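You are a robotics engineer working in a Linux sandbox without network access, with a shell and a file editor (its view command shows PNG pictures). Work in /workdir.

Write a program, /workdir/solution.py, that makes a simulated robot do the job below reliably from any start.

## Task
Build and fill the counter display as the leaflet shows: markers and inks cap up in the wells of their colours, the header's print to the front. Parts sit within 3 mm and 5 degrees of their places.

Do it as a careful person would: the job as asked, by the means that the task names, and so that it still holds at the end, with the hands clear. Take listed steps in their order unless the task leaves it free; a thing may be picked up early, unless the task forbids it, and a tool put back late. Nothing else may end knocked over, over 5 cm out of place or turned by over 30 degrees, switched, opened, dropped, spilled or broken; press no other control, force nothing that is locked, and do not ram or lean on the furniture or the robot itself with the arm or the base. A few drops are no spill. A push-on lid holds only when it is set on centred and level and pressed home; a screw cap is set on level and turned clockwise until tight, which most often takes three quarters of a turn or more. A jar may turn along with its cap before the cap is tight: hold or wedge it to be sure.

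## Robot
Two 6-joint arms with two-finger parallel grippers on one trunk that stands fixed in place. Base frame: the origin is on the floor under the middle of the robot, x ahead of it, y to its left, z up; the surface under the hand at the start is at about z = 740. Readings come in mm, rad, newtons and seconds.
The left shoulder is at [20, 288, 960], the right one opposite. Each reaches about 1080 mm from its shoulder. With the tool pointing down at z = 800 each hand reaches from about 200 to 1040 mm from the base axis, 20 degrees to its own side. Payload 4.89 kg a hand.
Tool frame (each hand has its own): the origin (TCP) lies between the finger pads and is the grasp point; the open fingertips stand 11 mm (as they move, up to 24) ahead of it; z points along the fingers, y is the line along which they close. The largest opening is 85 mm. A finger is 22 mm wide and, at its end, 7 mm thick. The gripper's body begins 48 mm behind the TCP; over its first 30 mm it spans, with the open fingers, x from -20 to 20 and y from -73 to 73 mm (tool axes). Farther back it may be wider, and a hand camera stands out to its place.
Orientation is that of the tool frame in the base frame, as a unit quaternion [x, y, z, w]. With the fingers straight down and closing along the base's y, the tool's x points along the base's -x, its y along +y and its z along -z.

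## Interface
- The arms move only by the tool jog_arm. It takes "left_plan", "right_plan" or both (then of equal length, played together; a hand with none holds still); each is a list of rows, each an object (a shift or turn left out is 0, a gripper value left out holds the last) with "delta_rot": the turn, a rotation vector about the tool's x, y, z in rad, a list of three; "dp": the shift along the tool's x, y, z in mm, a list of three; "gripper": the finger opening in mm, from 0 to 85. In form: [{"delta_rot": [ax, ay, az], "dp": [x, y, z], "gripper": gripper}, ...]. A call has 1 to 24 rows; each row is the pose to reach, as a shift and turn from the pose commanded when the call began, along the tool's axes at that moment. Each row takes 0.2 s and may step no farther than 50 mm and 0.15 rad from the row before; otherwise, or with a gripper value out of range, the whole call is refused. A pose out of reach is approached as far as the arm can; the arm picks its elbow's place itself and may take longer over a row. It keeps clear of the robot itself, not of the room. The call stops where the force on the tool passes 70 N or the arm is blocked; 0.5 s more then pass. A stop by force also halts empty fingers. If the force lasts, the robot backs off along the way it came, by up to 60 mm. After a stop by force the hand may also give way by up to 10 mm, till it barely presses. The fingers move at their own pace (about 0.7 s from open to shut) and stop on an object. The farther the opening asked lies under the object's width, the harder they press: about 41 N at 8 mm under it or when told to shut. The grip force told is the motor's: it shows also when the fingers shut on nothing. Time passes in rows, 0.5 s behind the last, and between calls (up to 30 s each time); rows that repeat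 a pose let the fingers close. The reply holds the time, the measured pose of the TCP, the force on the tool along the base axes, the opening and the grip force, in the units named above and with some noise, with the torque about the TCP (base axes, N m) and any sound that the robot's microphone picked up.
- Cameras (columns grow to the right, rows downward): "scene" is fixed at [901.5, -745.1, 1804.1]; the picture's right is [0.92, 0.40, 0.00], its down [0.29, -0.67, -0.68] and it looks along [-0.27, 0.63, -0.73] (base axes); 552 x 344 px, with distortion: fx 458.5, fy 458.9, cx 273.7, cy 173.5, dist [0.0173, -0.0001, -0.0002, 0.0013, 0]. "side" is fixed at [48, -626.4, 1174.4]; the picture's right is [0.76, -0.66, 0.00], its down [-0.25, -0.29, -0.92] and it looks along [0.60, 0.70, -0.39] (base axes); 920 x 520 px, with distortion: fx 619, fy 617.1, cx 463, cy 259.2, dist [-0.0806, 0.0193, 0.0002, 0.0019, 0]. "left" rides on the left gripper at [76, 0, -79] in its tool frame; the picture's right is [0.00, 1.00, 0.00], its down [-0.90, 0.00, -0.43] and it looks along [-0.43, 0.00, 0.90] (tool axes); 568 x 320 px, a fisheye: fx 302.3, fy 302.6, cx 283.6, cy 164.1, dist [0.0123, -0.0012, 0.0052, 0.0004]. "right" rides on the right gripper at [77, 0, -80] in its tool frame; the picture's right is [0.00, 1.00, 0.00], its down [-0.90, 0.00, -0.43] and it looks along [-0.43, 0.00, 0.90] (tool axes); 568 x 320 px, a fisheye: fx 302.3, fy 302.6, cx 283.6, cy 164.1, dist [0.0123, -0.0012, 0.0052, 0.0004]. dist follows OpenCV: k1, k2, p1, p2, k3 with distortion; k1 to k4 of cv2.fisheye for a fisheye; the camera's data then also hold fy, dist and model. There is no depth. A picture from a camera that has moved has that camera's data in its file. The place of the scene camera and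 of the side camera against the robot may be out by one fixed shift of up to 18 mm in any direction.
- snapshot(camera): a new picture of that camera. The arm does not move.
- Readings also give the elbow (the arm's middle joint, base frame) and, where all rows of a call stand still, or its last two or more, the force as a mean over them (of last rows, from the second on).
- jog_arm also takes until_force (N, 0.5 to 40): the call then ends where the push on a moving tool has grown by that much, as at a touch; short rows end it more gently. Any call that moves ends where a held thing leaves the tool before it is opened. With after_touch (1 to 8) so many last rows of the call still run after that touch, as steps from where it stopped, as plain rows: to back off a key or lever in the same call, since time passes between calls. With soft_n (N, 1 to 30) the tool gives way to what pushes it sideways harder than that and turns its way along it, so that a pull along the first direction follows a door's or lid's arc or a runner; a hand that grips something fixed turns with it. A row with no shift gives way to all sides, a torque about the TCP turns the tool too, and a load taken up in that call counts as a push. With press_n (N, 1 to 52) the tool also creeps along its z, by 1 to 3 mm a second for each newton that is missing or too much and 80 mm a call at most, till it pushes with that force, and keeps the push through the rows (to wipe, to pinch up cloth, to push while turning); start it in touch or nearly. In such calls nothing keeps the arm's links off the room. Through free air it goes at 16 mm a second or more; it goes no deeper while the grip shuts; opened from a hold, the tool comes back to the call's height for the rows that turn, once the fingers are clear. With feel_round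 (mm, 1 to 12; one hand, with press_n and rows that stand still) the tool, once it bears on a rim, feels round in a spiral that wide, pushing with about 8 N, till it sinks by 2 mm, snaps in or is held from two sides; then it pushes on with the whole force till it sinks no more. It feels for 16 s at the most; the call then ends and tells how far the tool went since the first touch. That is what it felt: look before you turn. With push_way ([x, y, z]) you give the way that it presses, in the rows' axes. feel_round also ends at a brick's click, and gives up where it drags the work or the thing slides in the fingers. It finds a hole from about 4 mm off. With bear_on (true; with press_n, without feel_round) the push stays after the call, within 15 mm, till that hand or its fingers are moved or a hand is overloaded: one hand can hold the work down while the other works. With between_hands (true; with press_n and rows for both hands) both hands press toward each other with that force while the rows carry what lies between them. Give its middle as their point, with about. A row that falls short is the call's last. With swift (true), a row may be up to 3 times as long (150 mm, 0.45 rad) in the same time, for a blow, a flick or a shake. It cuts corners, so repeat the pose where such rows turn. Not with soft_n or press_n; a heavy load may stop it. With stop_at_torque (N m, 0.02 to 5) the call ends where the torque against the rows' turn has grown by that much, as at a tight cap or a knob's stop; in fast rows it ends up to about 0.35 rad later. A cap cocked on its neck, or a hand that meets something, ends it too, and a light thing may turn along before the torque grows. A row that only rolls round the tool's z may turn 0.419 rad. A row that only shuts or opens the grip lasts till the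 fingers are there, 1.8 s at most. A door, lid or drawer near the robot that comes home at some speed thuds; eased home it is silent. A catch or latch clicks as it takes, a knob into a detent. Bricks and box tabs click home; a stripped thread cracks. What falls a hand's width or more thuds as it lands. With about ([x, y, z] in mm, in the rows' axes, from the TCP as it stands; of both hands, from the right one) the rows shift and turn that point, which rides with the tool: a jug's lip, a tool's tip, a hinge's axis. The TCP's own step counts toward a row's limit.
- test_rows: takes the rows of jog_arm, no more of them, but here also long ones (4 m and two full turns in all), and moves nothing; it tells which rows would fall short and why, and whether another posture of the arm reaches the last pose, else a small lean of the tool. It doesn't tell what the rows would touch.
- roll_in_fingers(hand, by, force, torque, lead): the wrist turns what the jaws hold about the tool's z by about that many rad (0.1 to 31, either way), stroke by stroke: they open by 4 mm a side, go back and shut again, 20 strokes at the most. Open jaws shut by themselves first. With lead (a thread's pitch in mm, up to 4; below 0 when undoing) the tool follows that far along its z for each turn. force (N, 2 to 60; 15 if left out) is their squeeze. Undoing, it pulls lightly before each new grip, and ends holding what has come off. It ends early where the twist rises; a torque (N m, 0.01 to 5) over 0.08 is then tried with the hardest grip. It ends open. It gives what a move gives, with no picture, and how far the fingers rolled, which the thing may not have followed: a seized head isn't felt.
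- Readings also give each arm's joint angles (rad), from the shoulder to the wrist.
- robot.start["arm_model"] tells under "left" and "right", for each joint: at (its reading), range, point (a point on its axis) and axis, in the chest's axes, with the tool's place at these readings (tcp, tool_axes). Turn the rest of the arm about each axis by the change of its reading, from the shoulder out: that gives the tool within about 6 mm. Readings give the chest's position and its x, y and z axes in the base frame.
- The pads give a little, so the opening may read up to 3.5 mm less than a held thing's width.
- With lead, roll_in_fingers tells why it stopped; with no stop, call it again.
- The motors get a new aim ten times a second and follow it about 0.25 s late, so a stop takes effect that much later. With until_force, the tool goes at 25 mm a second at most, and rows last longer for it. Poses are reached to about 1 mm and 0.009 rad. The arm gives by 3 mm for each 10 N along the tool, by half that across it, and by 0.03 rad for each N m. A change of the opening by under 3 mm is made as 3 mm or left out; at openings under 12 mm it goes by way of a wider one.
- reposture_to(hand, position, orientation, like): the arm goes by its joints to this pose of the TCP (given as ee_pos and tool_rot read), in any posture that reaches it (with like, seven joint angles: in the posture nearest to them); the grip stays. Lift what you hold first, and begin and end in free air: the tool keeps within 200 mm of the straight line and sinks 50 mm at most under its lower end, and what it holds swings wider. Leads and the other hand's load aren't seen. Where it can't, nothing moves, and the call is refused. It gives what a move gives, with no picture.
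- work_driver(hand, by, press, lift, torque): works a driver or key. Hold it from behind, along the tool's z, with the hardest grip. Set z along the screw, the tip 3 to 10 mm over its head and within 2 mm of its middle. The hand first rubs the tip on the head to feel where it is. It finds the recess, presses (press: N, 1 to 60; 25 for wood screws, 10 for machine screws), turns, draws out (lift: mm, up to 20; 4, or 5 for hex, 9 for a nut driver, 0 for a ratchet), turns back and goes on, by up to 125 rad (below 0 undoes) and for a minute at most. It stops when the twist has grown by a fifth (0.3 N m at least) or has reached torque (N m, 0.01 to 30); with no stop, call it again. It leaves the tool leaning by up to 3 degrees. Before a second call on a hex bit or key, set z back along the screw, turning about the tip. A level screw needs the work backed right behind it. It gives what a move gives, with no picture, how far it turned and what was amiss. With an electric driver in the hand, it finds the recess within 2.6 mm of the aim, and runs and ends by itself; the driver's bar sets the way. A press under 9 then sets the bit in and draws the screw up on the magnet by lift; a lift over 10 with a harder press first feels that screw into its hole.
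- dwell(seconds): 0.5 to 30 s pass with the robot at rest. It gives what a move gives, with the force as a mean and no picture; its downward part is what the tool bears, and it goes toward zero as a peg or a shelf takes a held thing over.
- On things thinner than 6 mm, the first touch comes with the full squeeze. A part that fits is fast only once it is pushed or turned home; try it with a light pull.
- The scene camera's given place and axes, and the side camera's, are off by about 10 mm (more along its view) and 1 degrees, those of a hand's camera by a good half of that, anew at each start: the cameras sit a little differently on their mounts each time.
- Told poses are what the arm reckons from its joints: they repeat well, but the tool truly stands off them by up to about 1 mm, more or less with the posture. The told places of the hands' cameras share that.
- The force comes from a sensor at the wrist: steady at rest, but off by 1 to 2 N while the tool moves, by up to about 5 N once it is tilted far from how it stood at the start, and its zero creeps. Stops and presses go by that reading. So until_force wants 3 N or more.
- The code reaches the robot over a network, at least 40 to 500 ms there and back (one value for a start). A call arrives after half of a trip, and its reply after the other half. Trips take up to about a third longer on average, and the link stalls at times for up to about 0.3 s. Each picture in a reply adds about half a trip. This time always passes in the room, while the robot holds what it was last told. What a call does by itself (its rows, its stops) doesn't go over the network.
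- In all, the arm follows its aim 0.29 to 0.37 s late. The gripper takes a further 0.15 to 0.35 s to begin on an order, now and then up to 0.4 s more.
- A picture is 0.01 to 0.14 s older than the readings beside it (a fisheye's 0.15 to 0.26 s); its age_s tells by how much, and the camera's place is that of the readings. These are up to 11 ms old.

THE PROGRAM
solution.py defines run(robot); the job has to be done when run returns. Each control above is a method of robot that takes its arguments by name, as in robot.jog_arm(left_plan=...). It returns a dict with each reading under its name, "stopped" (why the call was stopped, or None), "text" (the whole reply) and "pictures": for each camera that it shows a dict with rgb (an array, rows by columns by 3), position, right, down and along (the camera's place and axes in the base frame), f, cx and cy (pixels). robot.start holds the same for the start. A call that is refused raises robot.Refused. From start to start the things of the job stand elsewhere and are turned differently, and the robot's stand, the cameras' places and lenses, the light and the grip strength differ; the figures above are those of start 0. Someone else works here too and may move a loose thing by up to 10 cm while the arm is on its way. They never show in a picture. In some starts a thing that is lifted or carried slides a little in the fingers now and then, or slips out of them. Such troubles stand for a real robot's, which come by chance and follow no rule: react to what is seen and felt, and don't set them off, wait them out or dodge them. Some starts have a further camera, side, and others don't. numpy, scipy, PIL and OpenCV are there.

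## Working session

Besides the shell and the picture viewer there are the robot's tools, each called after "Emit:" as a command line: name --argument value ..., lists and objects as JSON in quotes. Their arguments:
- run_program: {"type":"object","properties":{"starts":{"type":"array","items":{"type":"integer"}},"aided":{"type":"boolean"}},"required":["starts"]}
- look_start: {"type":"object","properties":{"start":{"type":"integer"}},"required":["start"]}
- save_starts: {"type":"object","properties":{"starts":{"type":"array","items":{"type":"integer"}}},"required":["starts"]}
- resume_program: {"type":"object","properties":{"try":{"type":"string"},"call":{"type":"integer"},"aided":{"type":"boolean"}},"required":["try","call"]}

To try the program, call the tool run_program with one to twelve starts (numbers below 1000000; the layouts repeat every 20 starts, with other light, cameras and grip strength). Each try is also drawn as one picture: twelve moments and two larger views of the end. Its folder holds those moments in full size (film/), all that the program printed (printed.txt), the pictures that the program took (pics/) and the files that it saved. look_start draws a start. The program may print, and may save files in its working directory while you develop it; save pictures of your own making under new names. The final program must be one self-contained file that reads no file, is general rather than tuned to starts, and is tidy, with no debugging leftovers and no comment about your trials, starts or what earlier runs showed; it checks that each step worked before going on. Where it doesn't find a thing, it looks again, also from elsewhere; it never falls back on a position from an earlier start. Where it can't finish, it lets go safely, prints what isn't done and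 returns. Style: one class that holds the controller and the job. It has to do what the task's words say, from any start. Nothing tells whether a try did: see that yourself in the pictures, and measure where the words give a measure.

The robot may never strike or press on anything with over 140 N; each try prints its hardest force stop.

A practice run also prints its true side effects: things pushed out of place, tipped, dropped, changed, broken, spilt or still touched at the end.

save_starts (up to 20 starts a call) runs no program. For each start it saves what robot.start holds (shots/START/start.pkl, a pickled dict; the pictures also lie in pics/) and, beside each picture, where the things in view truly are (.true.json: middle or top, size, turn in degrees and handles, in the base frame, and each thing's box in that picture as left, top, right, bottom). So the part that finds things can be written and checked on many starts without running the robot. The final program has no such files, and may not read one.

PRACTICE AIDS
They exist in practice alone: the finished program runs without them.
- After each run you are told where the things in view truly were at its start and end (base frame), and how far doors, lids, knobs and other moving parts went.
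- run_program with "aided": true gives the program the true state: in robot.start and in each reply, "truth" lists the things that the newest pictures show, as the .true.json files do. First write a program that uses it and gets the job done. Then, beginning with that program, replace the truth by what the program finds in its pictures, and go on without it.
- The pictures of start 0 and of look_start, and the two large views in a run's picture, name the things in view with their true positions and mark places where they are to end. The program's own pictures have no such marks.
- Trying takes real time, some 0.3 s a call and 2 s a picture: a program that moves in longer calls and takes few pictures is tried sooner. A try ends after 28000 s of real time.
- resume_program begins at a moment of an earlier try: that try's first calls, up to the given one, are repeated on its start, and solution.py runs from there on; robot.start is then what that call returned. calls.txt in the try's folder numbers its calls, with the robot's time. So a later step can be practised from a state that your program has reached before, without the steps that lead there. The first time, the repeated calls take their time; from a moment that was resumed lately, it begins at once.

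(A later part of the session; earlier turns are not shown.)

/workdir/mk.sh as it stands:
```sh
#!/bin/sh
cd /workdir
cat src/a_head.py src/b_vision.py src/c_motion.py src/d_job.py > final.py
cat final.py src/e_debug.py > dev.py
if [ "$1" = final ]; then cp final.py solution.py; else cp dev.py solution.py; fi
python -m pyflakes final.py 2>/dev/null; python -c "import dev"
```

```bash
cd /workdir; sed -n 261,620p src/d_job.py
```

```text
        pick = self.kept_above(TABLE_Z, girth(part, lying, heading), frame(spot, heading, 45) @ DOWN)
        hold = inverse(frame(lying[:3, 3], heading)) @ pick
        return [[pick, frame((*spot[:2], TABLE_Z), heading + turn, -90) @ hold] for turn in (0, 180)]

    def plan_stand_up(self, hand, part):
        """The first and last tool pose that stand a part up. It has to lie in the open, across the arm."""
        if not part.flat or part.pose[2, 2] > 0.5 or apply(part.pose, part.skin)[:, 2].min() > TABLE_Z + 5:
            return None
        heading = yaw_of(part.pose, 2)
        opening = girth(part, part.pose, heading) + 15
        across = abs(np.sin(np.radians(heading - self.middle_yaw(hand, part.pose @ DOWN)))) > 0.75
        for poses in self.slants(part, part.pose):
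            if across and self.has_room(hand, part, poses, opening, 8):
                return Record(pose=poses[0], end=poses[1], opening=opening)

    def best_pick(self, hand, part):
        """The tool pose that takes a part from above, however it lies or leans: by its sides or by its ends."""
        along, heights = part.skin[:, part.axis], apply(part.pose, part.skin)[:, 2]
        middle, reach = (along.max() + along.min()) / 2, np.ptp(along) / 2 - 12
        picks = []
        for turn, shifts in ((0, np.linspace(-reach, reach, 7)), (90, (0,))):
            heading, poses, costs = yaw_of(part.pose, part.axis) + turn, [], []
            width = girth(part, part.pose, heading)
            for shift, share, flip, pitch in product(shifts, (0, 0.15, 0.3), (0, 180), (0, -18, 18, -35, 35)):
                pose = frame(apply(part.pose, (middle + shift) * np.eye(3)[part.axis]), heading + flip, pitch) @ DOWN
                section = heights[abs(along - middle - shift) < 12]
                rise = share * np.ptp(section)
                poses.append(self.kept_above(section.min() + rise, width, pose))
                costs.append(turn / 9 + abs(shift) / 15 + rise / 2 + abs(pitch) / 10)
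            if width < 80:
                picks.append(self.best_pose(hand, part, poses, min(85, width + 15), costs))
        return min(filter(None, picks), key=lambda pick: pick.cost, default=None)

    def plan_lay_out(self, hand, part):
        """The first and last tool pose that move a part to the nearest open place among the holders."""
        pick = self.best_pick(hand, part)
        if pick is None:
            return None
        heading, points = yaw_of(part.pose, part.axis), apply(part.pose, part.skin)
        middle = np.r_[points.mean(0)[:2], points[:, 2].min()]
        stance = max(part.lying, key=lambda pose: abs(pose[2, :3] @ part.pose[2, :3]), default=None)
        homes = np.array([other.home[:2, 3] for other in self.parts if other.home is not None])
        spots = product(*map(np.arange, homes.min(0) - (20, 160), homes.max(0) + (20, 160), (30, 30)))
        spots = sorted(spots, key=lambda spot: np.linalg.norm(middle[:2] - spot))
        obstacles = self.obstacles(hand, part) + self.holders()
        for margin, spot, turn in product((35, 18), spots, (90, -90)):
            place = frame((*spot, TABLE_Z))
            shift = place @ frame(yaw=self.middle_yaw(hand, place @ DOWN) + turn) @ inverse(frame(middle, heading))
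            if self.clearance(apply(shift, points), obstacles, margin, False) >= margin:
                end, laid = shift @ pick.pose, at_height(shift @ frame(part.pose[:3, 3], heading), TABLE_Z)
                sequels = self.slants(part, laid @ stance) if part.lying else [[]]
                if any(self.has_room(hand, part, [end] + poses, pick.opening, margin) for poses in sequels):
                    return Record(pose=pick.pose, end=end, opening=pick.opening)

    def choose(self, part, planner):
        """The plan of the first hand for which a planner has one, or None."""
        first = self.hand_for(part, part.pose[1, 3])
        for hand in (first, OTHER[first]):
            self.park(OTHER[hand])
            if plan := planner(hand, part):
                return Record(hand=hand, **vars(plan))

    @staticmethod
    def in_hand(part, tool):
        return inverse(tool) @ spun(part, part.pose, tool[:3, 1])

    # ------------------------------------------------------------ taking and placing

    def grip(self, part, plan, width):
        """Closes a hand on a part that is at least so wide there, looking again on the way down.

        A grip that fails stays among the shunned ones.
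        """
        hand, grasp, planned = plan.hand, plan.pose, self.in_hand(part, plan.pose)

        def look_again():
            self.follow(part, self.snapshot(hand))
            pose = spun(part, part.pose, (grasp @ planned)[:3, 1])
            if part.kind == "header":
                # Gripped at a lean, it would bind in its slot.
                pose = pose @ frame(roll=-np.degrees(pose[2, 1]))
            return pose @ inverse(planned)

        self.shunned.append(grasp)
        self.set_fingers(hand, plan.opening)
        self.travel(hand, raised(grasp, 110))
        for rise in (48, 0):
            target = raised(look_again(), rise)
            self.line_up(hand, target)
            if self.move(hand, target, step=5, touch=7) and self.tool(hand)[2, 3] > target[2, 3] + 3:
                raise RuntimeError("the fingers met something")
        target, free_force = look_again(), self.force(hand)
        if np.linalg.norm((target - self.tool(hand))[:2, 3]) > 4:
            raise RuntimeError("it has moved")
        self.wide_views = []
        self.set_fingers(hand, max(0, width - 9))
        if not max(1, width - 5) < self.opening(hand) < plan.opening - 4:
            raise RuntimeError("the fingers did not close on it")
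        self.shunned.pop()
        # The pads have centred and squared the part; the rest of the miss stays.
        miss = untwist(inverse(target) @ self.tool(hand)) * (1, 0, 1, 0, 1, 0)
        in_hand = inverse(twist(miss)) @ planned
        self.load = Record(hand=hand, part=part, gripped=in_hand, in_hand=in_hand, slid=0.0, knocked=False,
                           rest=self.tool(hand) @ in_hand, width=self.opening(hand), opening=plan.opening,
                           free_force=free_force)
        part.hidden, part.flat = 0, False

    def lift(self):
        """Draws the held part out of its holder, giving way sideways where it binds."""
        load, hand = self.load, self.load.hand
        for _ in range(5):
            push = (self.force(hand) - load.free_force) * (1, 1, 0)
            if np.linalg.norm(push) > 1.5:
                self.move(hand, frame(1.5 * unit(push) + 0.15 * push) @ self.tool(hand))
            load.rest = at_height(self.tool(hand) @ load.in_hand, load.rest[2, 3])
            if not self.move(hand, raised(load.rest, 40) @ inverse(load.in_hand), step=5, touch=15):
                break
        else:
            raise RuntimeError("it sticks in its holder")

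    def take(self, part):
        """Gets an upright part into a hand. False if it can't be gripped as it is."""
        grasp = part.pose[2, 2] > 0.8 and self.choose(part, self.best_grasp)
        if not grasp:
            return False
        self.grip(part, grasp, part.width)
        self.lift()
        found = self.measure_grip([self.snapshot(grasp.hand)])
        if self.load.slid > 12:
            raise RuntimeError("it has slid in the fingers")
        if found and found.share > 0.55:
            self.centre_camera()
        return True

    def rearrange(self, part):
        """Stands a fallen part up on the table or, where there is no room for that, moves it into the open."""
        plan = self.choose(part, self.plan_stand_up) or self.choose(part, self.plan_lay_out)
        if not plan:
            raise RuntimeError("there is no room to take hold of it")
        points = apply(inverse(plan.pose) @ part.pose, part.skin)
        self.grip(part, plan, np.ptp(points[abs(points[:, 0]) < 7, 1]))
        self.lift()
        self.load.rest = plan.end @ self.load.in_hand
        self.put_down()

    def release(self):
        load, self.load = self.load, None
        self.set_fingers(load.hand, load.opening)
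        load.part.seen = load.part.pose[:3, 3]

    def lower(self, target):
        """Lowers the held part until it bears. A marker pivots between the pads under more than a light push."""
        step, touch = (1.5, 6) if self.load.part.kind == "marker" else (2.5, 13)
        self.move(self.load.hand, target, step, touch)

    def put_down(self):
        """Sets a held part down at its rest: where it was taken from, unless it was given a new one."""
        load, hand = self.load, self.load.hand
        home = load.rest @ inverse(load.in_hand)
        off = untwist(inverse(home) @ self.tool(hand))
        if np.linalg.norm((home - self.tool(hand))[:2, 3]) > 25 or np.linalg.norm(off[3:]) > 0.2:
            self.travel(hand, raised(home, 60))
            self.move(hand, raised(home, 60), step=12)
        for offset in OFFSETS:
            target = frame(offset) @ home
            self.line_up(hand, target, load.in_hand[:3, 3])
            self.lower(raised(target, -4))
            if self.tool(hand)[2, 3] < target[2, 3] + 6 or offset == OFFSETS[-1]:
                break
            self.move(hand, raised(self.tool(hand), 7), step=4)
        self.release()

    def post_watcher(self, hand, part):
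        """Sets the other hand's camera where it sees a part's place from the side."""
        watcher, goal = OTHER[hand], self.base.pose @ part.goal
        yaws = [-SIDE[watcher] * yaw for yaw in (30, 50, 70, 90, 110, 130)]
        across = {yaw: abs(np.sin(np.radians(yaw - yaw_of(self.tool(hand))))) for yaw in yaws}
        for yaw, pitch in product(sorted(yaws, key=across.get, reverse=True), (-28, -15)):
            if self.look(watcher, apply(goal, 60 * UP), yaw, pitch, 450) is not None:
                return [watcher]
        return []

    def sight(self, cameras):
        """Measures the base and the held part in the same pictures. False if the base has moved off."""
        views = self.track_base([self.snapshot(camera) for camera in cameras])
        if views:
            self.measure_grip(views)
        return bool(views)

    def withdraw(self, rise, free_force):
        """Draws the held part back after a miss. If the base comes along, sets it down and lets go."""
        hand = self.load.hand
        self.move(hand, raised(self.tool(hand), rise), step=4)
        if self.force(hand)[2] < free_force - 2:
            self.move(hand, raised(self.tool(hand), -rise - 8), step=2.5, touch=20)
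            self.release()
            raise RuntimeError("it has jammed")

    def insert(self, spin, cameras):
        """Lowers the held part into its place, feeling for the opening. False if the base has moved off."""
        load, hand, part = self.load, self.load.hand, self.load.part

        def seat():
            return self.base.pose @ part.goal @ spin @ inverse(load.in_hand)

        def height():
            return self.tool(hand)[2, 3] - seat()[2, 3]

        if not self.sight(cameras):
            return False
        rim = part.rims[-1]
        self.line_up(hand, seat(), load.in_hand[:3, 3])
        self.move(hand, raised(seat(), rim + 5), step=5, touch=8)
        for attempt, offset in enumerate(OFFSETS[:1] + OFFSETS):
            if not self.sight(cameras):
                return False
            if height() < rim + 2:
                self.move(hand, raised(self.tool(hand), rim + 5 - height()), step=4)
            target = seat() @ frame(offset)
            self.line_up(hand, target, load.in_hand[:3, 3])
            free_force = self.force(hand)[2]
            self.lower(raised(target, -6 - max(0, load.slid)))
            # A marker would only pivot in the fingers if it were moved round on a rim.
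            if height() > 4 and attempt and part.kind != "marker":
                self.feel_for_opening(hand)
            if height() < 4:
                return True
            rim = min((rim for rim in part.rims if rim > height() - 5), default=height())
            self.withdraw(max(5, rim + 6 - height()), free_force)
            load.knocked = True
            if len(cameras) == 1:
                cameras += self.post_watcher(hand, part)
        raise RuntimeError("it does not go in")

    def place(self):
        """Carries the held part over its place, seats it, lets go and checks it."""
        load, hand, part = self.load, self.load.hand, self.load.part
        for attempt in range(3):
            seat = self.best_seat(hand, part, load.in_hand)
            if seat is None:
                raise RuntimeError("there is no room to put it in")
            goal = self.base.pose @ part.goal
            tops = [apply(other.pose, other.skin)[:, 2].max() for other in self.parts if other.placed]
            hover = raised(seat.pose, max(tops, default=TABLE_Z + BASE_TOP) + 35 - goal[2, 3])
            self.travel(hand, hover)
            if self.tool(hand)[2, 3] > hover[2, 3] + 20:
                self.move(hand, hover, step=12)
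            cameras = [hand] + (self.post_watcher(hand, part) if attempt or part.kind == "header" else [])
            if self.insert(inverse(goal) @ seat.pose @ load.in_hand, cameras):
                break
            self.move(hand, raised(self.tool(hand), 80), step=10)
            self.find_base(OTHER[hand])
            self.park(OTHER[hand])
        else:
            raise RuntimeError("the base does not stay put")
        self.release()
        if not self.accept(part, cameras):
            raise RuntimeError("it does not show in its place")

    def accept(self, part, cameras):
        """Whether the part between the open fingers is in its place. The header is also rid of its lean."""
        if self.check(part, cameras) and part.kind == "header":
            self.straighten(part, cameras)
        return part.placed

    def straighten(self, part, cameras):
        """Tips the header to and fro with the open fingers as long as it leans too far in its slot.

        Tipped right over, its foot slides to the far wall of the slot. Tipped back just past upright,
        it rests against that wall; how far that is, is learnt from which way it then leans.
        """
        hand, goal = cameras[0], self.base.pose @ part.goal
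        hold, play, past = inverse(goal) @ self.tool(hand), (self.opening(hand) - part.width) / 2, 1.7
        hold[1:3, 3] = 0, part.grip[0]
        for attempt in range(8):
            lean = np.degrees((inverse(self.base.pose) @ part.pose)[1, 2])
            if not part.placed or abs(lean) < 1.3:
                break
            past += 0.6 * np.sign(lean) * (attempt > 0)
            if not self.move(hand, goal @ hold, step=5, touch=7):
                for shift in (play + 6, 1.5 - play):
                    self.move(hand, goal @ frame((0, shift, 0)) @ hold, step=2)
                for _ in range(20):
                    if (inverse(goal) @ self.tool(hand))[1, 3] > 0.2 - play - past:
                        self.move(hand, frame(-0.5 * goal[:3, 1]) @ self.tool(hand))
                self.move(hand, goal @ hold, step=2)
            self.check(part, cameras)

    # ------------------------------------------------------------ the job

    def clear_hands(self):
        """Sets down what is held, eases any other grip and draws the hands up."""
        if self.load:
            self.park(OTHER[self.load.hand])
            self.put_down()
        for hand in SIDE:
            if self.state[f"{hand}_finger_force"] > 3:
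                self.set_fingers(hand, min(85, self.opening(hand) + 16))
            if self.tool(hand)[2, 3] < SAFE_Z - 5:
                self.move(hand, at_height(self.tool(hand), SAFE_Z), step=15)

    def let_go(self):
        """Lowers a part that is still held straight down until it bears, and releases it."""
        if self.load:
            self.move(self.load.hand, at_height(self.tool(self.load.hand), TABLE_Z), step=5, touch=7)
            self.release()
            self.clear_hands()

    def install(self, part):
        """Brings one part to its place, looking for it anew after whatever goes wrong."""
        unseen = 0
        for attempt in range(12):
            try:
                if attempt:
                    self.clear_hands()
                    part.pose = None
                    if self.inspect(part):
                        return
                    self.find(part, anywhere=True)
                if self.take(part):
                    return self.place()
                self.rearrange(part)
            except (RuntimeError, self.robot.Refused) as trouble:
                print(f"{part.name}: {trouble}")
                unseen += part.pose is None
                if unseen == 2:
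                    break
        raise RuntimeError(f"the {part.name} could not be put in")

    def build(self):
        try:
            for hand in ("right", "left"):
                self.calibrate(hand)
                if self.leaflet is None:
                    self.find_leaflet(hand)
                self.wide_views = []
                for part in sorted(self.parts, key=lambda part: part.kind == "cheek"):
                    if part.hand == hand:
                        self.find(part)
            for part in self.parts:
                self.install(part)
        except (RuntimeError, self.robot.Refused) as trouble:
            print(f"Stopped: {trouble}")
        for step in (self.clear_hands, self.let_go, lambda: self.park("right"), lambda: self.park("left")):
            try:
                step()
            except (RuntimeError, self.robot.Refused) as trouble:
                print(f"While clearing the hands: {trouble}")
        missing = [part.name for part in self.parts if not part.placed]
        print(f"Not done: {', '.join(missing)}" if missing else "The display is built and filled.")


def run(robot):
    DisplayBuilder(robot).build()
```

```bash
cd /workdir; sed -i 's/^DROPS = .*/DROPS = 0/; s/^ONLY = .*/ONLY = ()/' src/e_debug.py; ./mk.sh; head -9 src/e_debug.py; cmp dev.py solution.py && echo same
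```

```text
# ================================================================ development only
import pickle, time, traceback
BIAS = 0
DROPS = 0
INSPECT = 0
ONLY = ()

same
```

Emit:
run_program --starts '[1040,1041,1042,1043,1044,1045,1046,1047,1048,1049,1050,1051]' --aided true

```text
start 1040: the program ran to its end; ended at 1036 s after 620 calls; force stops 0; side effects: none; picture: runs/027_start1040/film.png
truly, at the start (base frame, mm): white display base middle [553.0, 16.0, 752.0], turned -49.0 degrees; teal side cheek middle [620.0, 395.0, 783.0], turned -90.0 degrees; teal side cheek middle [620.0, 305.0, 783.0], turned -90.0 degrees; printed header board middle [668.0, 350.0, 844.0], turned -90.0 degrees; teal marker bridge middle [480.0, 355.0, 759.0], turned -90.0 degrees; black refill marker middle [663.0, -240.0, 811.0], turned -90.0 degrees; blue refill marker middle [608.0, -295.0, 811.0], turned -90.0 degrees; green refill marker middle [608.0, -185.0, 811.0], turned -90.0 degrees; orange refill marker middle [663.0, -295.0, 811.0], turned -90.0 degrees; red refill marker middle [663.0, -185.0, 811.0], turned -90.0 degrees; purple refill marker middle [608.0, -240.0, 811.0], turned -90.0 degrees; black ink refill middle [445.0, -343.0, 777.0], turned -97.0 degrees; blue ink refill middle [460.0, -224.0, 777.0], turned -97.0 degrees; red ink refill middle [452.0, -284.0, 777.0], turned -97.0 degrees; leaflet middle [863.0, 157.0, 873.0], turned -101.0 degrees; ink bottle tray middle [452.0, -284.0, 746.0], turned -97.0 degrees
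truly, at the end (base frame, mm): white display base middle [553.0, 16.0, 752.0], turned -50.0 degrees; teal side cheek middle [486.0, 110.0, 785.0], turned -139.0 degrees; teal side cheek middle [634.0, -64.0, 785.0], turned -140.0 degrees; printed header board middle [594.0, 51.0, 846.0], turned -50.0 degrees; teal marker bridge middle [560.0, 22.0, 815.0], turned 131.0 degrees; black refill marker middle [505.0, 87.0, 813.0], turned -94.0 degrees; blue refill marker middle [526.0, 62.0, 813.0], turned -80.0 degrees; green refill marker middle [548.0, 35.0, 813.0], turned -169.0 degrees; orange refill marker middle [571.0, 10.0, 813.0], turned -124.0 degrees; red refill marker middle [593.0, -17.0, 813.0], turned -139.0 degrees; purple refill marker middle [616.0, -42.0, 813.0], turned -124.0 degrees; black ink refill middle [484.0, 36.0, 779.0], turned -56.0 degrees; blue ink refill middle [522.0, -9.0, 779.0], turned -46.0 degrees; red ink refill middle [561.0, -56.0, 779.0], turned -57.0 degrees; ink bottle tray middle [452.0, -284.0, 746.0], turned -97.0 degrees
bridge tries 2
header tries 1 lean-2.1/-3.5mm lean-0.8/-2.1mm
The display is built and filled.

start 1041: the program ran to its end; ended at 996 s after 578 calls; force stops 0; side effects: none; picture: runs/027_start1041/film.png
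truly, at the start (base frame, mm): white display base middle [459.0, -69.0, 752.0], turned 91.0 degrees; teal side cheek middle [570.0, 295.0, 783.0], turned -90.0 degrees; teal side cheek middle [570.0, 205.0, 783.0], turned -90.0 degrees; printed header board middle [618.0, 250.0, 844.0], turned -90.0 degrees; teal marker bridge middle [430.0, 255.0, 759.0], turned -90.0 degrees; black refill marker middle [613.0, -340.0, 811.0], turned -90.0 degrees; blue refill marker middle [558.0, -395.0, 811.0], turned -90.0 degrees; green refill marker middle [558.0, -285.0, 811.0], turned -90.0 degrees; orange refill marker middle [613.0, -395.0, 811.0], turned -90.0 degrees; red refill marker middle [613.0, -285.0, 811.0], turned -90.0 degrees; purple refill marker middle [558.0, -340.0, 811.0], turned -90.0 degrees; black ink refill middle [466.0, -386.0, 777.0], turned -63.0 degrees; blue ink refill middle [412.0, -278.0, 777.0], turned -63.0 degrees; red ink refill middle [439.0, -332.0, 777.0], turned -63.0 degrees; ink bottle tray middle [439.0, -332.0, 746.0], turned -63.0 degrees; leaflet middle [771.0, -175.0, 873.0], turned -82.0 degrees
truly, at the end (base frame, mm): white display base middle [459.0, -69.0, 752.0], turned 91.0 degrees; teal side cheek middle [452.0, -183.0, 785.0], turned -179.0 degrees; teal side cheek middle [447.0, 45.0, 785.0], turned -179.0 degrees; printed header board middle [403.0, -70.0, 846.0], turned 91.0 degrees; teal marker bridge middle [449.0, -69.0, 815.0], turned -89.0 degrees; black refill marker middle [451.0, -154.0, 813.0], turned -28.0 degrees; blue refill marker middle [451.0, -121.0, 813.0], turned 32.0 degrees; green refill marker middle [449.0, -86.0, 813.0], turned -59.0 degrees; orange refill marker middle [449.0, -52.0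, 813.0], turned 1.0 degrees; red refill marker middle [449.0, -19.0, 813.0], turned -14.0 degrees; purple refill marker middle [448.0, 15.0, 813.0], turned -14.0 degrees; black ink refill middle [501.0, -128.0, 779.0], turned 138.0 degrees; blue ink refill middle [500.0, -68.0, 779.0], turned 119.0 degrees; red ink refill middle [499.0, -8.0, 779.0], turned 124.0 degrees; ink bottle tray middle [439.0, -332.0, 746.0], turned -63.0 degrees
header tries 1 slid3 lean0.4/0.0mm
The display is built and filled.

start 1042: the program ran to its end; ended at 835 s after 596 calls; force stops 0; side effects: none; picture: runs/027_start1042/film.png
truly, at the start (base frame, mm): white display base middle [526.0, -80.0, 752.0], turned 127.0 degrees; teal side cheek middle [620.0, 295.0, 783.0], turned -90.0 degrees; teal side cheek middle [620.0, 205.0, 783.0], turned -90.0 degrees; printed header board middle [668.0, 250.0, 844.0], turned -90.0 degrees; teal marker bridge middle [480.0, 255.0, 759.0], turned -90.0 degrees; black refill marker middle [663.0, -340.0, 811.0], turned -90.0 degrees; blue refill marker middle [608.0, -395.0, 811.0], turned -90.0 degrees; green refill marker middle [608.0, -285.0, 811.0], turned -90.0 degrees; orange refill marker middle [663.0, -395.0, 811.0], turned -90.0 degrees; red refill marker middle [663.0, -285.0, 811.0], turned -90.0 degrees; purple refill marker middle [608.0, -340.0, 811.0], turned -90.0 degrees; black ink refill middle [495.0, -457.0, 777.0], turned -87.0 degrees; blue ink refill middle [490.0, -337.0, 777.0], turned -87.0 degrees; red ink refill middle [493.0, -397.0, 777.0], turned -87.0 degrees; ink bottle tray middle [493.0, -397.0, 746.0], turned -87.0 degrees; leaflet middle [873.0, 15.0, 873.0], turned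 -94.0 degrees
truly, at the end (base frame, mm): white display base middle [526.0, -80.0, 752.0], turned 127.0 degrees; teal side cheek middle [587.0, -177.0, 785.0], turned -143.0 degrees; teal side cheek middle [449.0, 4.0, 785.0], turned -143.0 degrees; printed header board middle [482.0, -114.0, 846.0], turned 127.0 degrees; teal marker bridge middle [518.0, -86.0, 815.0], turned -53.0 degrees; black refill marker middle [569.0, -155.0, 813.0], turned -38.0 degrees; blue refill marker middle [547.0, -127.0, 813.0], turned -83.0 degrees; green refill marker middle [528.0, -100.0, 813.0], turned -173.0 degrees; orange refill marker middle [507.0, -73.0, 813.0], turned -112.0 degrees; red refill marker middle [487.0, -47.0, 813.0], turned -128.0 degrees; purple refill marker middle [466.0, -18.0, 813.0], turned -127.0 degrees; black ink refill middle [594.0, -104.0, 779.0], turned 178.0 degrees; blue ink refill middle [558.0, -56.0, 779.0], turned 136.0 degrees; red ink refill middle [521.0, -8.0, 779.0], turned 150.0 degrees; ink bottle tray middle [493.0, -397.0, 746.0], turned -87.0 degrees
second cheek tries 1 slid4 slid6
bridge tries 1 slid5
header tries 2 slid3 slid4 lean-0.6/-0.4mm
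The display is built and filled.

start 1043: the program ran to its end; ended at 932 s after 638 calls; force stops 0; side effects: none; picture: runs/027_start1043/film.png
truly, at the start (base frame, mm): white display base middle [588.0, -50.0, 752.0], turned -167.0 degrees; teal side cheek middle [670.0, 245.0, 783.0], turned -90.0 degrees; teal side cheek middle [670.0, 155.0, 783.0], turned -90.0 degrees; printed header board middle [718.0, 200.0, 844.0], turned -90.0 degrees; teal marker bridge middle [530.0, 205.0, 759.0], turned -90.0 degrees; black refill marker middle [712.0, -390.0, 811.0], turned -90.0 degrees; blue refill marker middle [657.0, -445.0, 811.0], turned -90.0 degrees; green refill marker middle [657.0, -335.0, 811.0], turned -90.0 degrees; orange refill marker middle [712.0, -445.0, 811.0], turned -90.0 degrees; red refill marker middle [712.0, -335.0, 811.0], turned -90.0 degrees; purple refill marker middle [657.0, -390.0, 811.0], turned -90.0 degrees; black ink refill middle [578.0, -380.0, 777.0], turned -53.0 degrees; blue ink refill middle [506.0, -284.0, 777.0], turned -53.0 degrees; red ink refill middle [542.0, -332.0, 777.0], turned -53.0 degrees; ink bottle tray middle [542.0, -332.0, 746.0], turned -53.0 degrees; leaflet middle [909.0, -76.0, 873.0], turned -86.0 degrees
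truly, at the end (base frame, mm): white display base middle [588.0, -50.0, 752.0], turned -167.0 degrees; teal side cheek middle [701.0, -35.0, 785.0], turned -77.0 degrees; teal side cheek middle [479.0, -84.0, 785.0], turned -77.0 degrees; printed header board middle [600.0, -103.0, 846.0], turned -167.0 degrees; teal marker bridge middle [589.0, -60.0, 815.0], turned 12.0 degrees; black refill marker middle [672.0, -41.0, 813.0], turned -19.0 degrees; blue refill marker middle [639.0, -49.0, 813.0], turned -18.0 degrees; green refill marker middle [605.0, -56.0, 813.0], turned -17.0 degrees; orange refill marker middle [572.0, -63.0, 813.0], turned -48.0 degrees; red refill marker middle [539.0, -71.0, 813.0], turned -64.0 degrees; purple refill marker middle [506.0, -78.0, 813.0], turned -48.0 degrees; black ink refill middle [638.0, 3.0, 779.0], turned -120.0 degrees; blue ink refill middle [579.0, -10.0, 779.0], turned -131.0 degrees; red ink refill middle [521.0, -23.0, 779.0], turned -126.0 degrees; ink bottle tray middle [542.0, -332.0, 746.0], turned -53.0 degrees
first cheek tries 1 push3
header tries 1 lean2.1/3.5mm lean-2.2/-3.6mm lean-0.8/-1.6mm
The display is built and filled.

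start 1044: the program ran to its end; ended at 904 s after 635 calls; force stops 0; side effects: none; picture: runs/027_start1044/film.png
truly, at the start (base frame, mm): white display base middle [429.0, -118.0, 752.0], turned 8.0 degrees; teal side cheek middle [470.0, 245.0, 783.0], turned -90.0 degrees; teal side cheek middle [470.0, 155.0, 783.0], turned -90.0 degrees; printed header board middle [518.0, 200.0, 844.0], turned -90.0 degrees; teal marker bridge middle [330.0, 205.0, 759.0], turned -90.0 degrees; black refill marker middle [513.0, -390.0, 811.0], turned -90.0 degrees; blue refill marker middle [458.0, -445.0, 811.0], turned -90.0 degrees; green refill marker middle [458.0, -335.0, 811.0], turned -90.0 degrees; orange refill marker middle [513.0, -445.0, 811.0], turned -90.0 degrees; red refill marker middle [513.0, -335.0, 811.0], turned -90.0 degrees; purple refill marker middle [458.0, -390.0, 811.0], turned -90.0 degrees; black ink refill middle [352.0, -450.0, 777.0], turned -97.0 degrees; blue ink refill middle [367.0, -331.0, 777.0], turned -97.0 degrees; red ink refill middle [359.0, -391.0, 777.0], turned -97.0 degrees; leaflet middle [759.0, -150.0, 873.0], turned -96.0 degrees; ink bottle tray middle [359.0, -391.0, 746.0], turned -97.0 degrees
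truly, at the end (base frame, mm): white display base middle [429.0, -118.0, 752.0], turned 8.0 degrees; teal side cheek middle [315.0, -125.0, 785.0], turned -82.0 degrees; teal side cheek middle [541.0, -93.0, 785.0], turned -82.0 degrees; printed header board middle [421.0, -64.0, 846.0], turned 8.0 degrees; teal marker bridge middle [427.0, -109.0, 815.0], turned 8.0 degrees; black refill marker middle [343.0, -120.0, 813.0], turned -21.0 degrees; blue refill marker middle [376.0, -116.0, 813.0], turned -21.0 degrees; green refill marker middle [410.0, -112.0, 813.0], turned -21.0 degrees; orange refill marker middle [444.0, -105.0, 813.0], turned -51.0 degrees; red refill marker middle [478.0, -102.0, 813.0], turned -66.0 degrees; purple refill marker middle [511.0, -97.0, 813.0], turned -51.0 degrees; black ink refill middle [376.0, -166.0, 779.0], turned 72.0 degrees; blue ink refill middle [435.0, -157.0, 779.0], turned 26.0 degrees; red ink refill middle [494.0, -149.0, 779.0], turned 57.0 degrees; ink bottle tray middle [359.0, -391.0, 746.0], turned -97.0 degrees
header tries 3 feel-8 feel-18 lean-0.4/-1.4mm
The display is built and filled.

start 1045: the program ran to its end; ended at 957 s after 592 calls; force stops 0; side effects: none; picture: runs/027_start1045/film.png
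truly, at the start (base frame, mm): white display base middle [505.0, -39.0, 752.0], turned 17.0 degrees; teal side cheek middle [620.0, 295.0, 783.0], turned -90.0 degrees; teal side cheek middle [620.0, 205.0, 783.0], turned -90.0 degrees; printed header board middle [668.0, 250.0, 844.0], turned -90.0 degrees; teal marker bridge middle [480.0, 255.0, 759.0], turned -90.0 degrees; black refill marker middle [662.0, -340.0, 811.0], turned -90.0 degrees; blue refill marker middle [607.0, -395.0, 811.0], turned -90.0 degrees; green refill marker middle [607.0, -285.0, 811.0], turned -90.0 degrees; orange refill marker middle [662.0, -395.0, 811.0], turned -90.0 degrees; red refill marker middle [662.0, -285.0, 811.0], turned -90.0 degrees; purple refill marker middle [607.0, -340.0, 811.0], turned -90.0 degrees; black ink refill middle [535.0, -392.0, 777.0], turned -93.0 degrees; blue ink refill middle [541.0, -272.0, 777.0], turned -93.0 degrees; red ink refill middle [538.0, -332.0, 777.0], turned -93.0 degrees; ink bottle tray middle [538.0, -332.0, 746.0], turned -93.0 degrees
truly, at the end (base frame, mm): white display base middle [505.0, -39.0, 752.0], turned 17.0 degrees; teal side cheek middle [393.0, -63.0, 785.0], turned -73.0 degrees; teal side cheek middle [611.0, 3.0, 785.0], turned -73.0 degrees; printed header board middle [490.0, 13.0, 846.0], turned 17.0 degrees; teal marker bridge middle [503.0, -30.0, 815.0], turned 17.0 degrees; black refill marker middle [420.0, -56.0, 813.0], turned -13.0 degrees; blue refill marker middle [453.0, -46.0, 813.0], turned -14.0 degrees; green refill marker middle [487.0, -36.0, 813.0], turned -103.0 degrees; orange refill marker middle [518.0, -26.0, 813.0], turned -43.0 degrees; red refill marker middle [550.0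, -16.0, 813.0], turned -58.0 degrees; purple refill marker middle [583.0, -6.0, 813.0], turned -59.0 degrees; black ink refill middle [460.0, -96.0, 779.0], turned 14.0 degrees; blue ink refill middle [517.0, -78.0, 779.0], turned 23.0 degrees; red ink refill middle [575.0, -61.0, 779.0], turned 19.0 degrees; ink bottle tray middle [538.0, -332.0, 746.0], turned -93.0 degrees
header tries 1 lean-0.8/-1.9mm
The display is built and filled.

start 1046: the program ran to its end; ended at 929 s after 639 calls; force stops 0; side effects: none; picture: runs/027_start1046/film.png
truly, at the start (base frame, mm): white display base middle [434.0, -28.0, 752.0], turned -6.0 degrees; teal side cheek middle [520.0, 345.0, 783.0], turned -90.0 degrees; teal side cheek middle [520.0, 255.0, 783.0], turned -90.0 degrees; printed header board middle [568.0, 300.0, 844.0], turned -90.0 degrees; teal marker bridge middle [380.0, 305.0, 759.0], turned -90.0 degrees; black refill marker middle [563.0, -290.0, 811.0], turned -90.0 degrees; blue refill marker middle [508.0, -345.0, 811.0], turned -90.0 degrees; green refill marker middle [508.0, -235.0, 811.0], turned -90.0 degrees; orange refill marker middle [563.0, -345.0, 811.0], turned -90.0 degrees; red refill marker middle [563.0, -235.0, 811.0], turned -90.0 degrees; purple refill marker middle [508.0, -290.0, 811.0], turned -90.0 degrees; black ink refill middle [329.0, -382.0, 777.0], turned -85.0 degrees; blue ink refill middle [319.0, -262.0, 777.0], turned -85.0 degrees; red ink refill middle [324.0, -322.0, 777.0], turned -85.0 degrees; leaflet middle [750.0, -101.0, 873.0], turned -84.0 degrees; ink bottle tray middle [324.0, -322.0, 746.0], turned -85.0 degrees
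truly, at the end (base frame, mm): white display base middle [434.0, -28.0, 752.0], turned -6.0 degrees; teal side cheek middle [549.0, -31.0, 785.0], turned -96.0 degrees; teal side cheek middle [322.0, -6.0, 785.0], turned -96.0 degrees; printed header board middle [440.0, 26.0, 846.0], turned -6.0 degrees; teal marker bridge middle [436.0, -19.0, 815.0], turned 173.0 degrees; black refill marker middle [351.0, -10.0, 813.0], turned -7.0 degrees; blue refill marker middle [384.0, -13.0, 813.0], turned -29.0 degrees; green refill marker middle [418.0, -17.0, 813.0], turned -126.0 degrees; orange refill marker middle [451.0, -21.0, 813.0], turned -67.0 degrees; red refill marker middle [485.0, -24.0, 813.0], turned -74.0 degrees; purple refill marker middle [519.0, -28.0, 813.0], turned -71.0 degrees; black ink refill middle [370.0, -62.0, 779.0], turned 73.0 degrees; blue ink refill middle [430.0, -68.0, 779.0], turned 28.0 degrees; red ink refill middle [489.0, -75.0, 779.0], turned 51.0 degrees; ink bottle tray middle [324.0, -322.0, 746.0], turned -85.0 degrees
first cheek tries 1 slid4
bridge tries 1 push2
red ink tries 1 slid4
header tries 1 slid23 slid24 lean-2.6/-3.6mm lean-0.7/-1.7mm
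The display is built and filled.

start 1047: the program ran to its end; ended at 866 s after 643 calls; force stops 0; side effects: none; picture: runs/027_start1047/film.png
truly, at the start (base frame, mm): white display base middle [508.0, -111.0, 752.0], turned -162.0 degrees; teal side cheek middle [620.0, 295.0, 783.0], turned -90.0 degrees; teal side cheek middle [620.0, 205.0, 783.0], turned -90.0 degrees; printed header board middle [668.0, 250.0, 844.0], turned -90.0 degrees; teal marker bridge middle [480.0, 255.0, 759.0], turned -90.0 degrees; black refill marker middle [663.0, -340.0, 811.0], turned -90.0 degrees; blue refill marker middle [608.0, -395.0, 811.0], turned -90.0 degrees; green refill marker middle [608.0, -285.0, 811.0], turned -90.0 degrees; orange refill marker middle [663.0, -395.0, 811.0], turned -90.0 degrees; red refill marker middle [663.0, -285.0, 811.0], turned -90.0 degrees; purple refill marker middle [608.0, -340.0, 811.0], turned -90.0 degrees; black ink refill middle [449.0, -401.0, 777.0], turned -98.0 degrees; blue ink refill middle [465.0, -282.0, 777.0], turned -98.0 degrees; red ink refill middle [457.0, -341.0, 777.0], turned -98.0 degrees; ink bottle tray middle [457.0, -341.0, 746.0], turned -98.0 degrees; leaflet middle [819.0, -157.0, 873.0], turned -87.0 degrees
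truly, at the end (base frame, mm): white display base middle [508.0, -111.0, 752.0], turned -162.0 degrees; teal side cheek middle [619.0, -84.0, 785.0], turned -72.0 degrees; teal side cheek middle [403.0, -156.0, 785.0], turned -72.0 degrees; printed header board middle [526.0, -162.0, 846.0], turned -162.0 degrees; teal marker bridge middle [511.0, -120.0, 815.0], turned 18.0 degrees; black refill marker middle [591.0, -95.0, 813.0], turned -19.0 degrees; blue refill marker middle [559.0, -105.0, 813.0], turned -38.0 degrees; green refill marker middle [527.0, -116.0, 813.0], turned -105.0 degrees; orange refill marker middle [495.0, -127.0, 813.0], turned -58.0 degrees; red refill marker middle [462.0, -137.0, 813.0], turned -80.0 degrees; purple refill marker middle [430.0, -147.0, 813.0], turned -72.0 degrees; black ink refill middle [552.0, -55.0, 779.0], turned -166.0 degrees; blue ink refill middle [495.0, -73.0, 779.0], turned -154.0 degrees; red ink refill middle [438.0, -92.0, 779.0], turned -161.0 degrees; ink bottle tray middle [457.0, -341.0, 746.0], turned -98.0 degrees
green marker tries 1 slid4 slid3
header: it has moved
header tries 1 slid3 slid4 lean2.1/3.1mm lean-0.9/-1.9mm
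The display is built and filled.

start 1048: the program ran to its end; ended at 1082 s after 662 calls; force stops 0; side effects: none; picture: runs/027_start1048/film.png
truly, at the start (base frame, mm): white display base middle [516.0, 21.0, 752.0], turned 86.0 degrees; teal side cheek middle [620.0, 345.0, 783.0], turned -90.0 degrees; teal side cheek middle [620.0, 255.0, 783.0], turned -90.0 degrees; printed header board middle [668.0, 300.0, 844.0], turned -90.0 degrees; teal marker bridge middle [480.0, 305.0, 759.0], turned -90.0 degrees; black refill marker middle [662.0, -290.0, 811.0], turned -90.0 degrees; blue refill marker middle [607.0, -345.0, 811.0], turned -90.0 degrees; green refill marker middle [607.0, -235.0, 811.0], turned -90.0 degrees; orange refill marker middle [662.0, -345.0, 811.0], turned -90.0 degrees; red refill marker middle [662.0, -235.0, 811.0], turned -90.0 degrees; purple refill marker middle [607.0, -290.0, 811.0], turned -90.0 degrees; black ink refill middle [522.0, -316.0, 777.0], turned -94.0 degrees; blue ink refill middle [530.0, -197.0, 777.0], turned -94.0 degrees; red ink refill middle [526.0, -256.0, 777.0], turned -94.0 degrees; ink bottle tray middle [526.0, -256.0, 746.0], turned -94.0 degrees; leaflet middle [891.0, -28.0, 873.0], turned -100.0 degrees
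truly, at the end (base frame, mm): white display base middle [516.0, 21.0, 752.0], turned 86.0 degrees; teal side cheek middle [498.0, -92.0, 785.0], turned 176.0 degrees; teal side cheek middle [515.0, 136.0, 785.0], turned 176.0 degrees; printed header board middle [461.0, 26.0, 846.0], turned 86.0 degrees; teal marker bridge middle [506.0, 22.0, 815.0], turned 86.0 degrees; black refill marker middle [499.0, -64.0, 813.0], turned -20.0 degrees; blue refill marker middle [503.0, -30.0, 813.0], turned 26.0 degrees; green refill marker middle [505.0, 5.0, 813.0], turned -72.0 degrees; orange refill marker middle [507.0, 39.0, 813.0], turned -11.0 degrees; red refill marker middle [509.0, 72.0, 813.0], turned -21.0 degrees; purple refill marker middle [511.0, 106.0, 813.0], turned -19.0 degrees; black ink refill middle [552.0, -41.0, 779.0], turned 81.0 degrees; blue ink refill middle [557.0, 19.0, 779.0], turned 87.0 degrees; red ink refill middle [561.0, 78.0, 779.0], turned 75.0 degrees; ink bottle tray middle [526.0, -256.0, 746.0], turned -94.0 degrees
header tries 1 lean2.0/3.2mm lean-2.4/-3.8mm lean-2.3/-3.8mm lean-2.3/-3.8mm lean-2.3/-3.8mm lean-0.4/-0.8mm
The display is built and filled.

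start 1049: the program ran to its end; ended at 81 s after 84 calls; force stops 0; side effects: none; picture: runs/027_start1049/film.png
truly, at the start (base frame, mm): white display base middle [425.0, 29.0, 752.0], turned 75.0 degrees; teal side cheek middle [520.0, 395.0, 783.0], turned -90.0 degrees; teal side cheek middle [520.0, 305.0, 783.0], turned -90.0 degrees; printed header board middle [568.0, 350.0, 844.0], turned -90.0 degrees; teal marker bridge middle [380.0, 355.0, 759.0], turned -90.0 degrees; black refill marker middle [563.0, -240.0, 811.0], turned -90.0 degrees; blue refill marker middle [508.0, -295.0, 811.0], turned -90.0 degrees; green refill marker middle [508.0, -185.0, 811.0], turned -90.0 degrees; orange refill marker middle [563.0, -295.0, 811.0], turned -90.0 degrees; red refill marker middle [563.0, -185.0, 811.0], turned -90.0 degrees; purple refill marker middle [508.0, -240.0, 811.0], turned -90.0 degrees; black ink refill middle [407.0, -324.0, 777.0], turned -67.0 degrees; blue ink refill middle [361.0, -214.0, 777.0], turned -67.0 degrees; red ink refill middle [384.0, -269.0, 777.0], turned -67.0 degrees; leaflet middle [767.0, -38.0, 873.0], turned -92.0 degrees; ink bottle tray middle [384.0, -269.0, 746.0], turned -67.0 degrees
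truly, at the end (base frame, mm): white display base middle [425.0, 29.0, 752.0], turned 75.0 degrees; teal side cheek middle [520.0, 395.0, 783.0], turned -90.0 degrees; teal side cheek middle [520.0, 305.0, 783.0], turned -90.0 degrees; printed header board middle [568.0, 350.0, 844.0], turned -90.0 degrees; teal marker bridge middle [380.0, 355.0, 759.0], turned -90.0 degrees; black refill marker middle [563.0, -240.0, 811.0], turned -90.0 degrees; blue refill marker middle [508.0, -295.0, 811.0], turned -90.0 degrees; green refill marker middle [508.0, -185.0, 811.0], turned -90.0 degrees; orange refill marker middle [563.0, -295.0, 811.0], turned -90.0 degrees; red refill marker middle [563.0, -185.0, 811.0], turned -90.0 degrees; purple refill marker middle [508.0, -240.0, 811.0], turned -90.0 degrees; black ink refill middle [407.0, -324.0, 777.0], turned -67.0 degrees; blue ink refill middle [361.0, -214.0, 777.0], turned -67.0 degrees; red ink refill middle [384.0, -269.0, 777.0], turned -67.0 degrees; ink bottle tray middle [384.0, -269.0, 746.0], turned -67.0 degrees
Stopped: the right camera's views of the base don't agree
Not done: first cheek, second cheek, bridge, black marker, blue marker, green marker, orange marker, red marke

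start 1050: the program ran to its end; ended at 916 s after 622 calls; force stops 0; side effects: none; picture: runs/027_start1050/film.png
truly, at the start (base frame, mm): white display base middle [500.0, 26.0, 752.0], turned -23.0 degrees; teal side cheek middle [570.0, 345.0, 783.0], turned -90.0 degrees; teal side cheek middle [570.0, 255.0, 783.0], turned -90.0 degrees; printed header board middle [618.0, 300.0, 844.0], turned -90.0 degrees; teal marker bridge middle [430.0, 305.0, 759.0], turned -90.0 degrees; black refill marker middle [612.0, -290.0, 811.0], turned -90.0 degrees; blue refill marker middle [557.0, -345.0, 811.0], turned -90.0 degrees; green refill marker middle [557.0, -235.0, 811.0], turned -90.0 degrees; orange refill marker middle [612.0, -345.0, 811.0], turned -90.0 degrees; red refill marker middle [612.0, -235.0, 811.0], turned -90.0 degrees; purple refill marker middle [557.0, -290.0, 811.0], turned -90.0 degrees; black ink refill middle [443.0, -357.0, 777.0], turned -97.0 degrees; blue ink refill middle [458.0, -238.0, 777.0], turned -97.0 degrees; red ink refill middle [451.0, -297.0, 777.0], turned -97.0 degrees; ink bottle tray middle [451.0, -297.0, 746.0], turned -97.0 degrees; leaflet middle [802.0, -91.0, 873.0], turned -94.0 degrees
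truly, at the end (base frame, mm): white display base middle [500.0, 26.0, 752.0], turned -23.0 degrees; teal side cheek middle [399.0, 80.0, 785.0], turned -113.0 degrees; teal side cheek middle [609.0, -10.0, 785.0], turned -113.0 degrees; printed header board middle [521.0, 77.0, 846.0], turned -23.0 degrees; teal marker bridge middle [504.0, 35.0, 815.0], turned 157.0 degrees; black refill marker middle [426.0, 69.0, 813.0], turned -8.0 degrees; blue refill marker middle [456.0, 56.0, 813.0], turned -53.0 degrees; green refill marker middle [488.0, 43.0, 813.0], turned -143.0 degrees; orange refill marker middle [519.0, 29.0, 813.0], turned -98.0 degrees; red refill marker middle [550.0, 15.0, 813.0], turned -98.0 degrees; purple refill marker middle [582.0, 2.0, 813.0], turned -98.0 degrees; black ink refill middle [429.0, 14.0, 779.0], turned -26.0 degrees; blue ink refill middle [485.0, -10.0, 779.0], turned -20.0 degrees; red ink refill middle [540.0, -33.0, 779.0], turned -31.0 degrees; ink bottle tray middle [451.0, -297.0, 746.0], turned -97.0 degrees
header tries 1 push2 lean2.2/3.6mm lean-2.1/-3.1mm lean-0.4/-0.8mm
The display is built and filled.

start 1051: the program ran to its end; ended at 920 s after 664 calls; force stops 0; side effects: none; picture: runs/027_start1051/film.png
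truly, at the start (base frame, mm): white display base middle [589.0, 18.0, 752.0], turned -86.0 degrees; teal side cheek middle [620.0, 345.0, 783.0], turned -90.0 degrees; teal side cheek middle [620.0, 255.0, 783.0], turned -90.0 degrees; printed header board middle [668.0, 300.0, 844.0], turned -90.0 degrees; teal marker bridge middle [480.0, 305.0, 759.0], turned -90.0 degrees; black refill marker middle [662.0, -290.0, 811.0], turned -90.0 degrees; blue refill marker middle [607.0, -345.0, 811.0], turned -90.0 degrees; green refill marker middle [607.0, -235.0, 811.0], turned -90.0 degrees; orange refill marker middle [662.0, -345.0, 811.0], turned -90.0 degrees; red refill marker middle [662.0, -235.0, 811.0], turned -90.0 degrees; purple refill marker middle [607.0, -290.0, 811.0], turned -90.0 degrees; black ink refill middle [481.0, -310.0, 777.0], turned -80.0 degrees; blue ink refill middle [461.0, -192.0, 777.0], turned -80.0 degrees; red ink refill middle [471.0, -251.0, 777.0], turned -80.0 degrees; leaflet middle [851.0, 56.0, 873.0], turned -78.0 degrees; ink bottle tray middle [471.0, -251.0, 746.0], turned -80.0 degrees
truly, at the end (base frame, mm): white display base middle [589.0, 18.0, 752.0], turned -86.0 degrees; teal side cheek middle [607.0, -95.0, 785.0], turned -176.0 degrees; teal side cheek middle [592.0, 132.0, 785.0], turned -176.0 degrees; printed header board middle [644.0, 21.0, 846.0], turned -86.0 degrees; teal marker bridge middle [599.0, 18.0, 815.0], turned 94.0 degrees; black refill marker middle [594.0, 102.0, 813.0], turned -101.0 degrees; blue refill marker middle [595.0, 70.0, 813.0], turned 34.0 degrees; green refill marker middle [597.0, 36.0, 813.0], turned -72.0 degrees; orange refill marker middle [599.0, 3.0, 813.0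], turned -26.0 degrees; red refill marker middle [601.0, -31.0, 813.0], turned -26.0 degrees; purple refill marker middle [604.0, -66.0, 813.0], turned -27.0 degrees; black ink refill middle [545.0, 76.0, 779.0], turned -92.0 degrees; blue ink refill middle [549.0, 16.0, 779.0], turned -82.0 degrees; red ink refill middle [553.0, -45.0, 779.0], turned -82.0 degrees; ink bottle tray middle [471.0, -251.0, 746.0], turned -80.0 degrees
second cheek tries 2
blue marker tries 1 slid-3
header tries 1 push3 lean-2.1/-2.9mm lean-2.0/-2.9mm lean-2.0/-2.9mm lean-0.4/-0.9mm
The display is built and filled.
```

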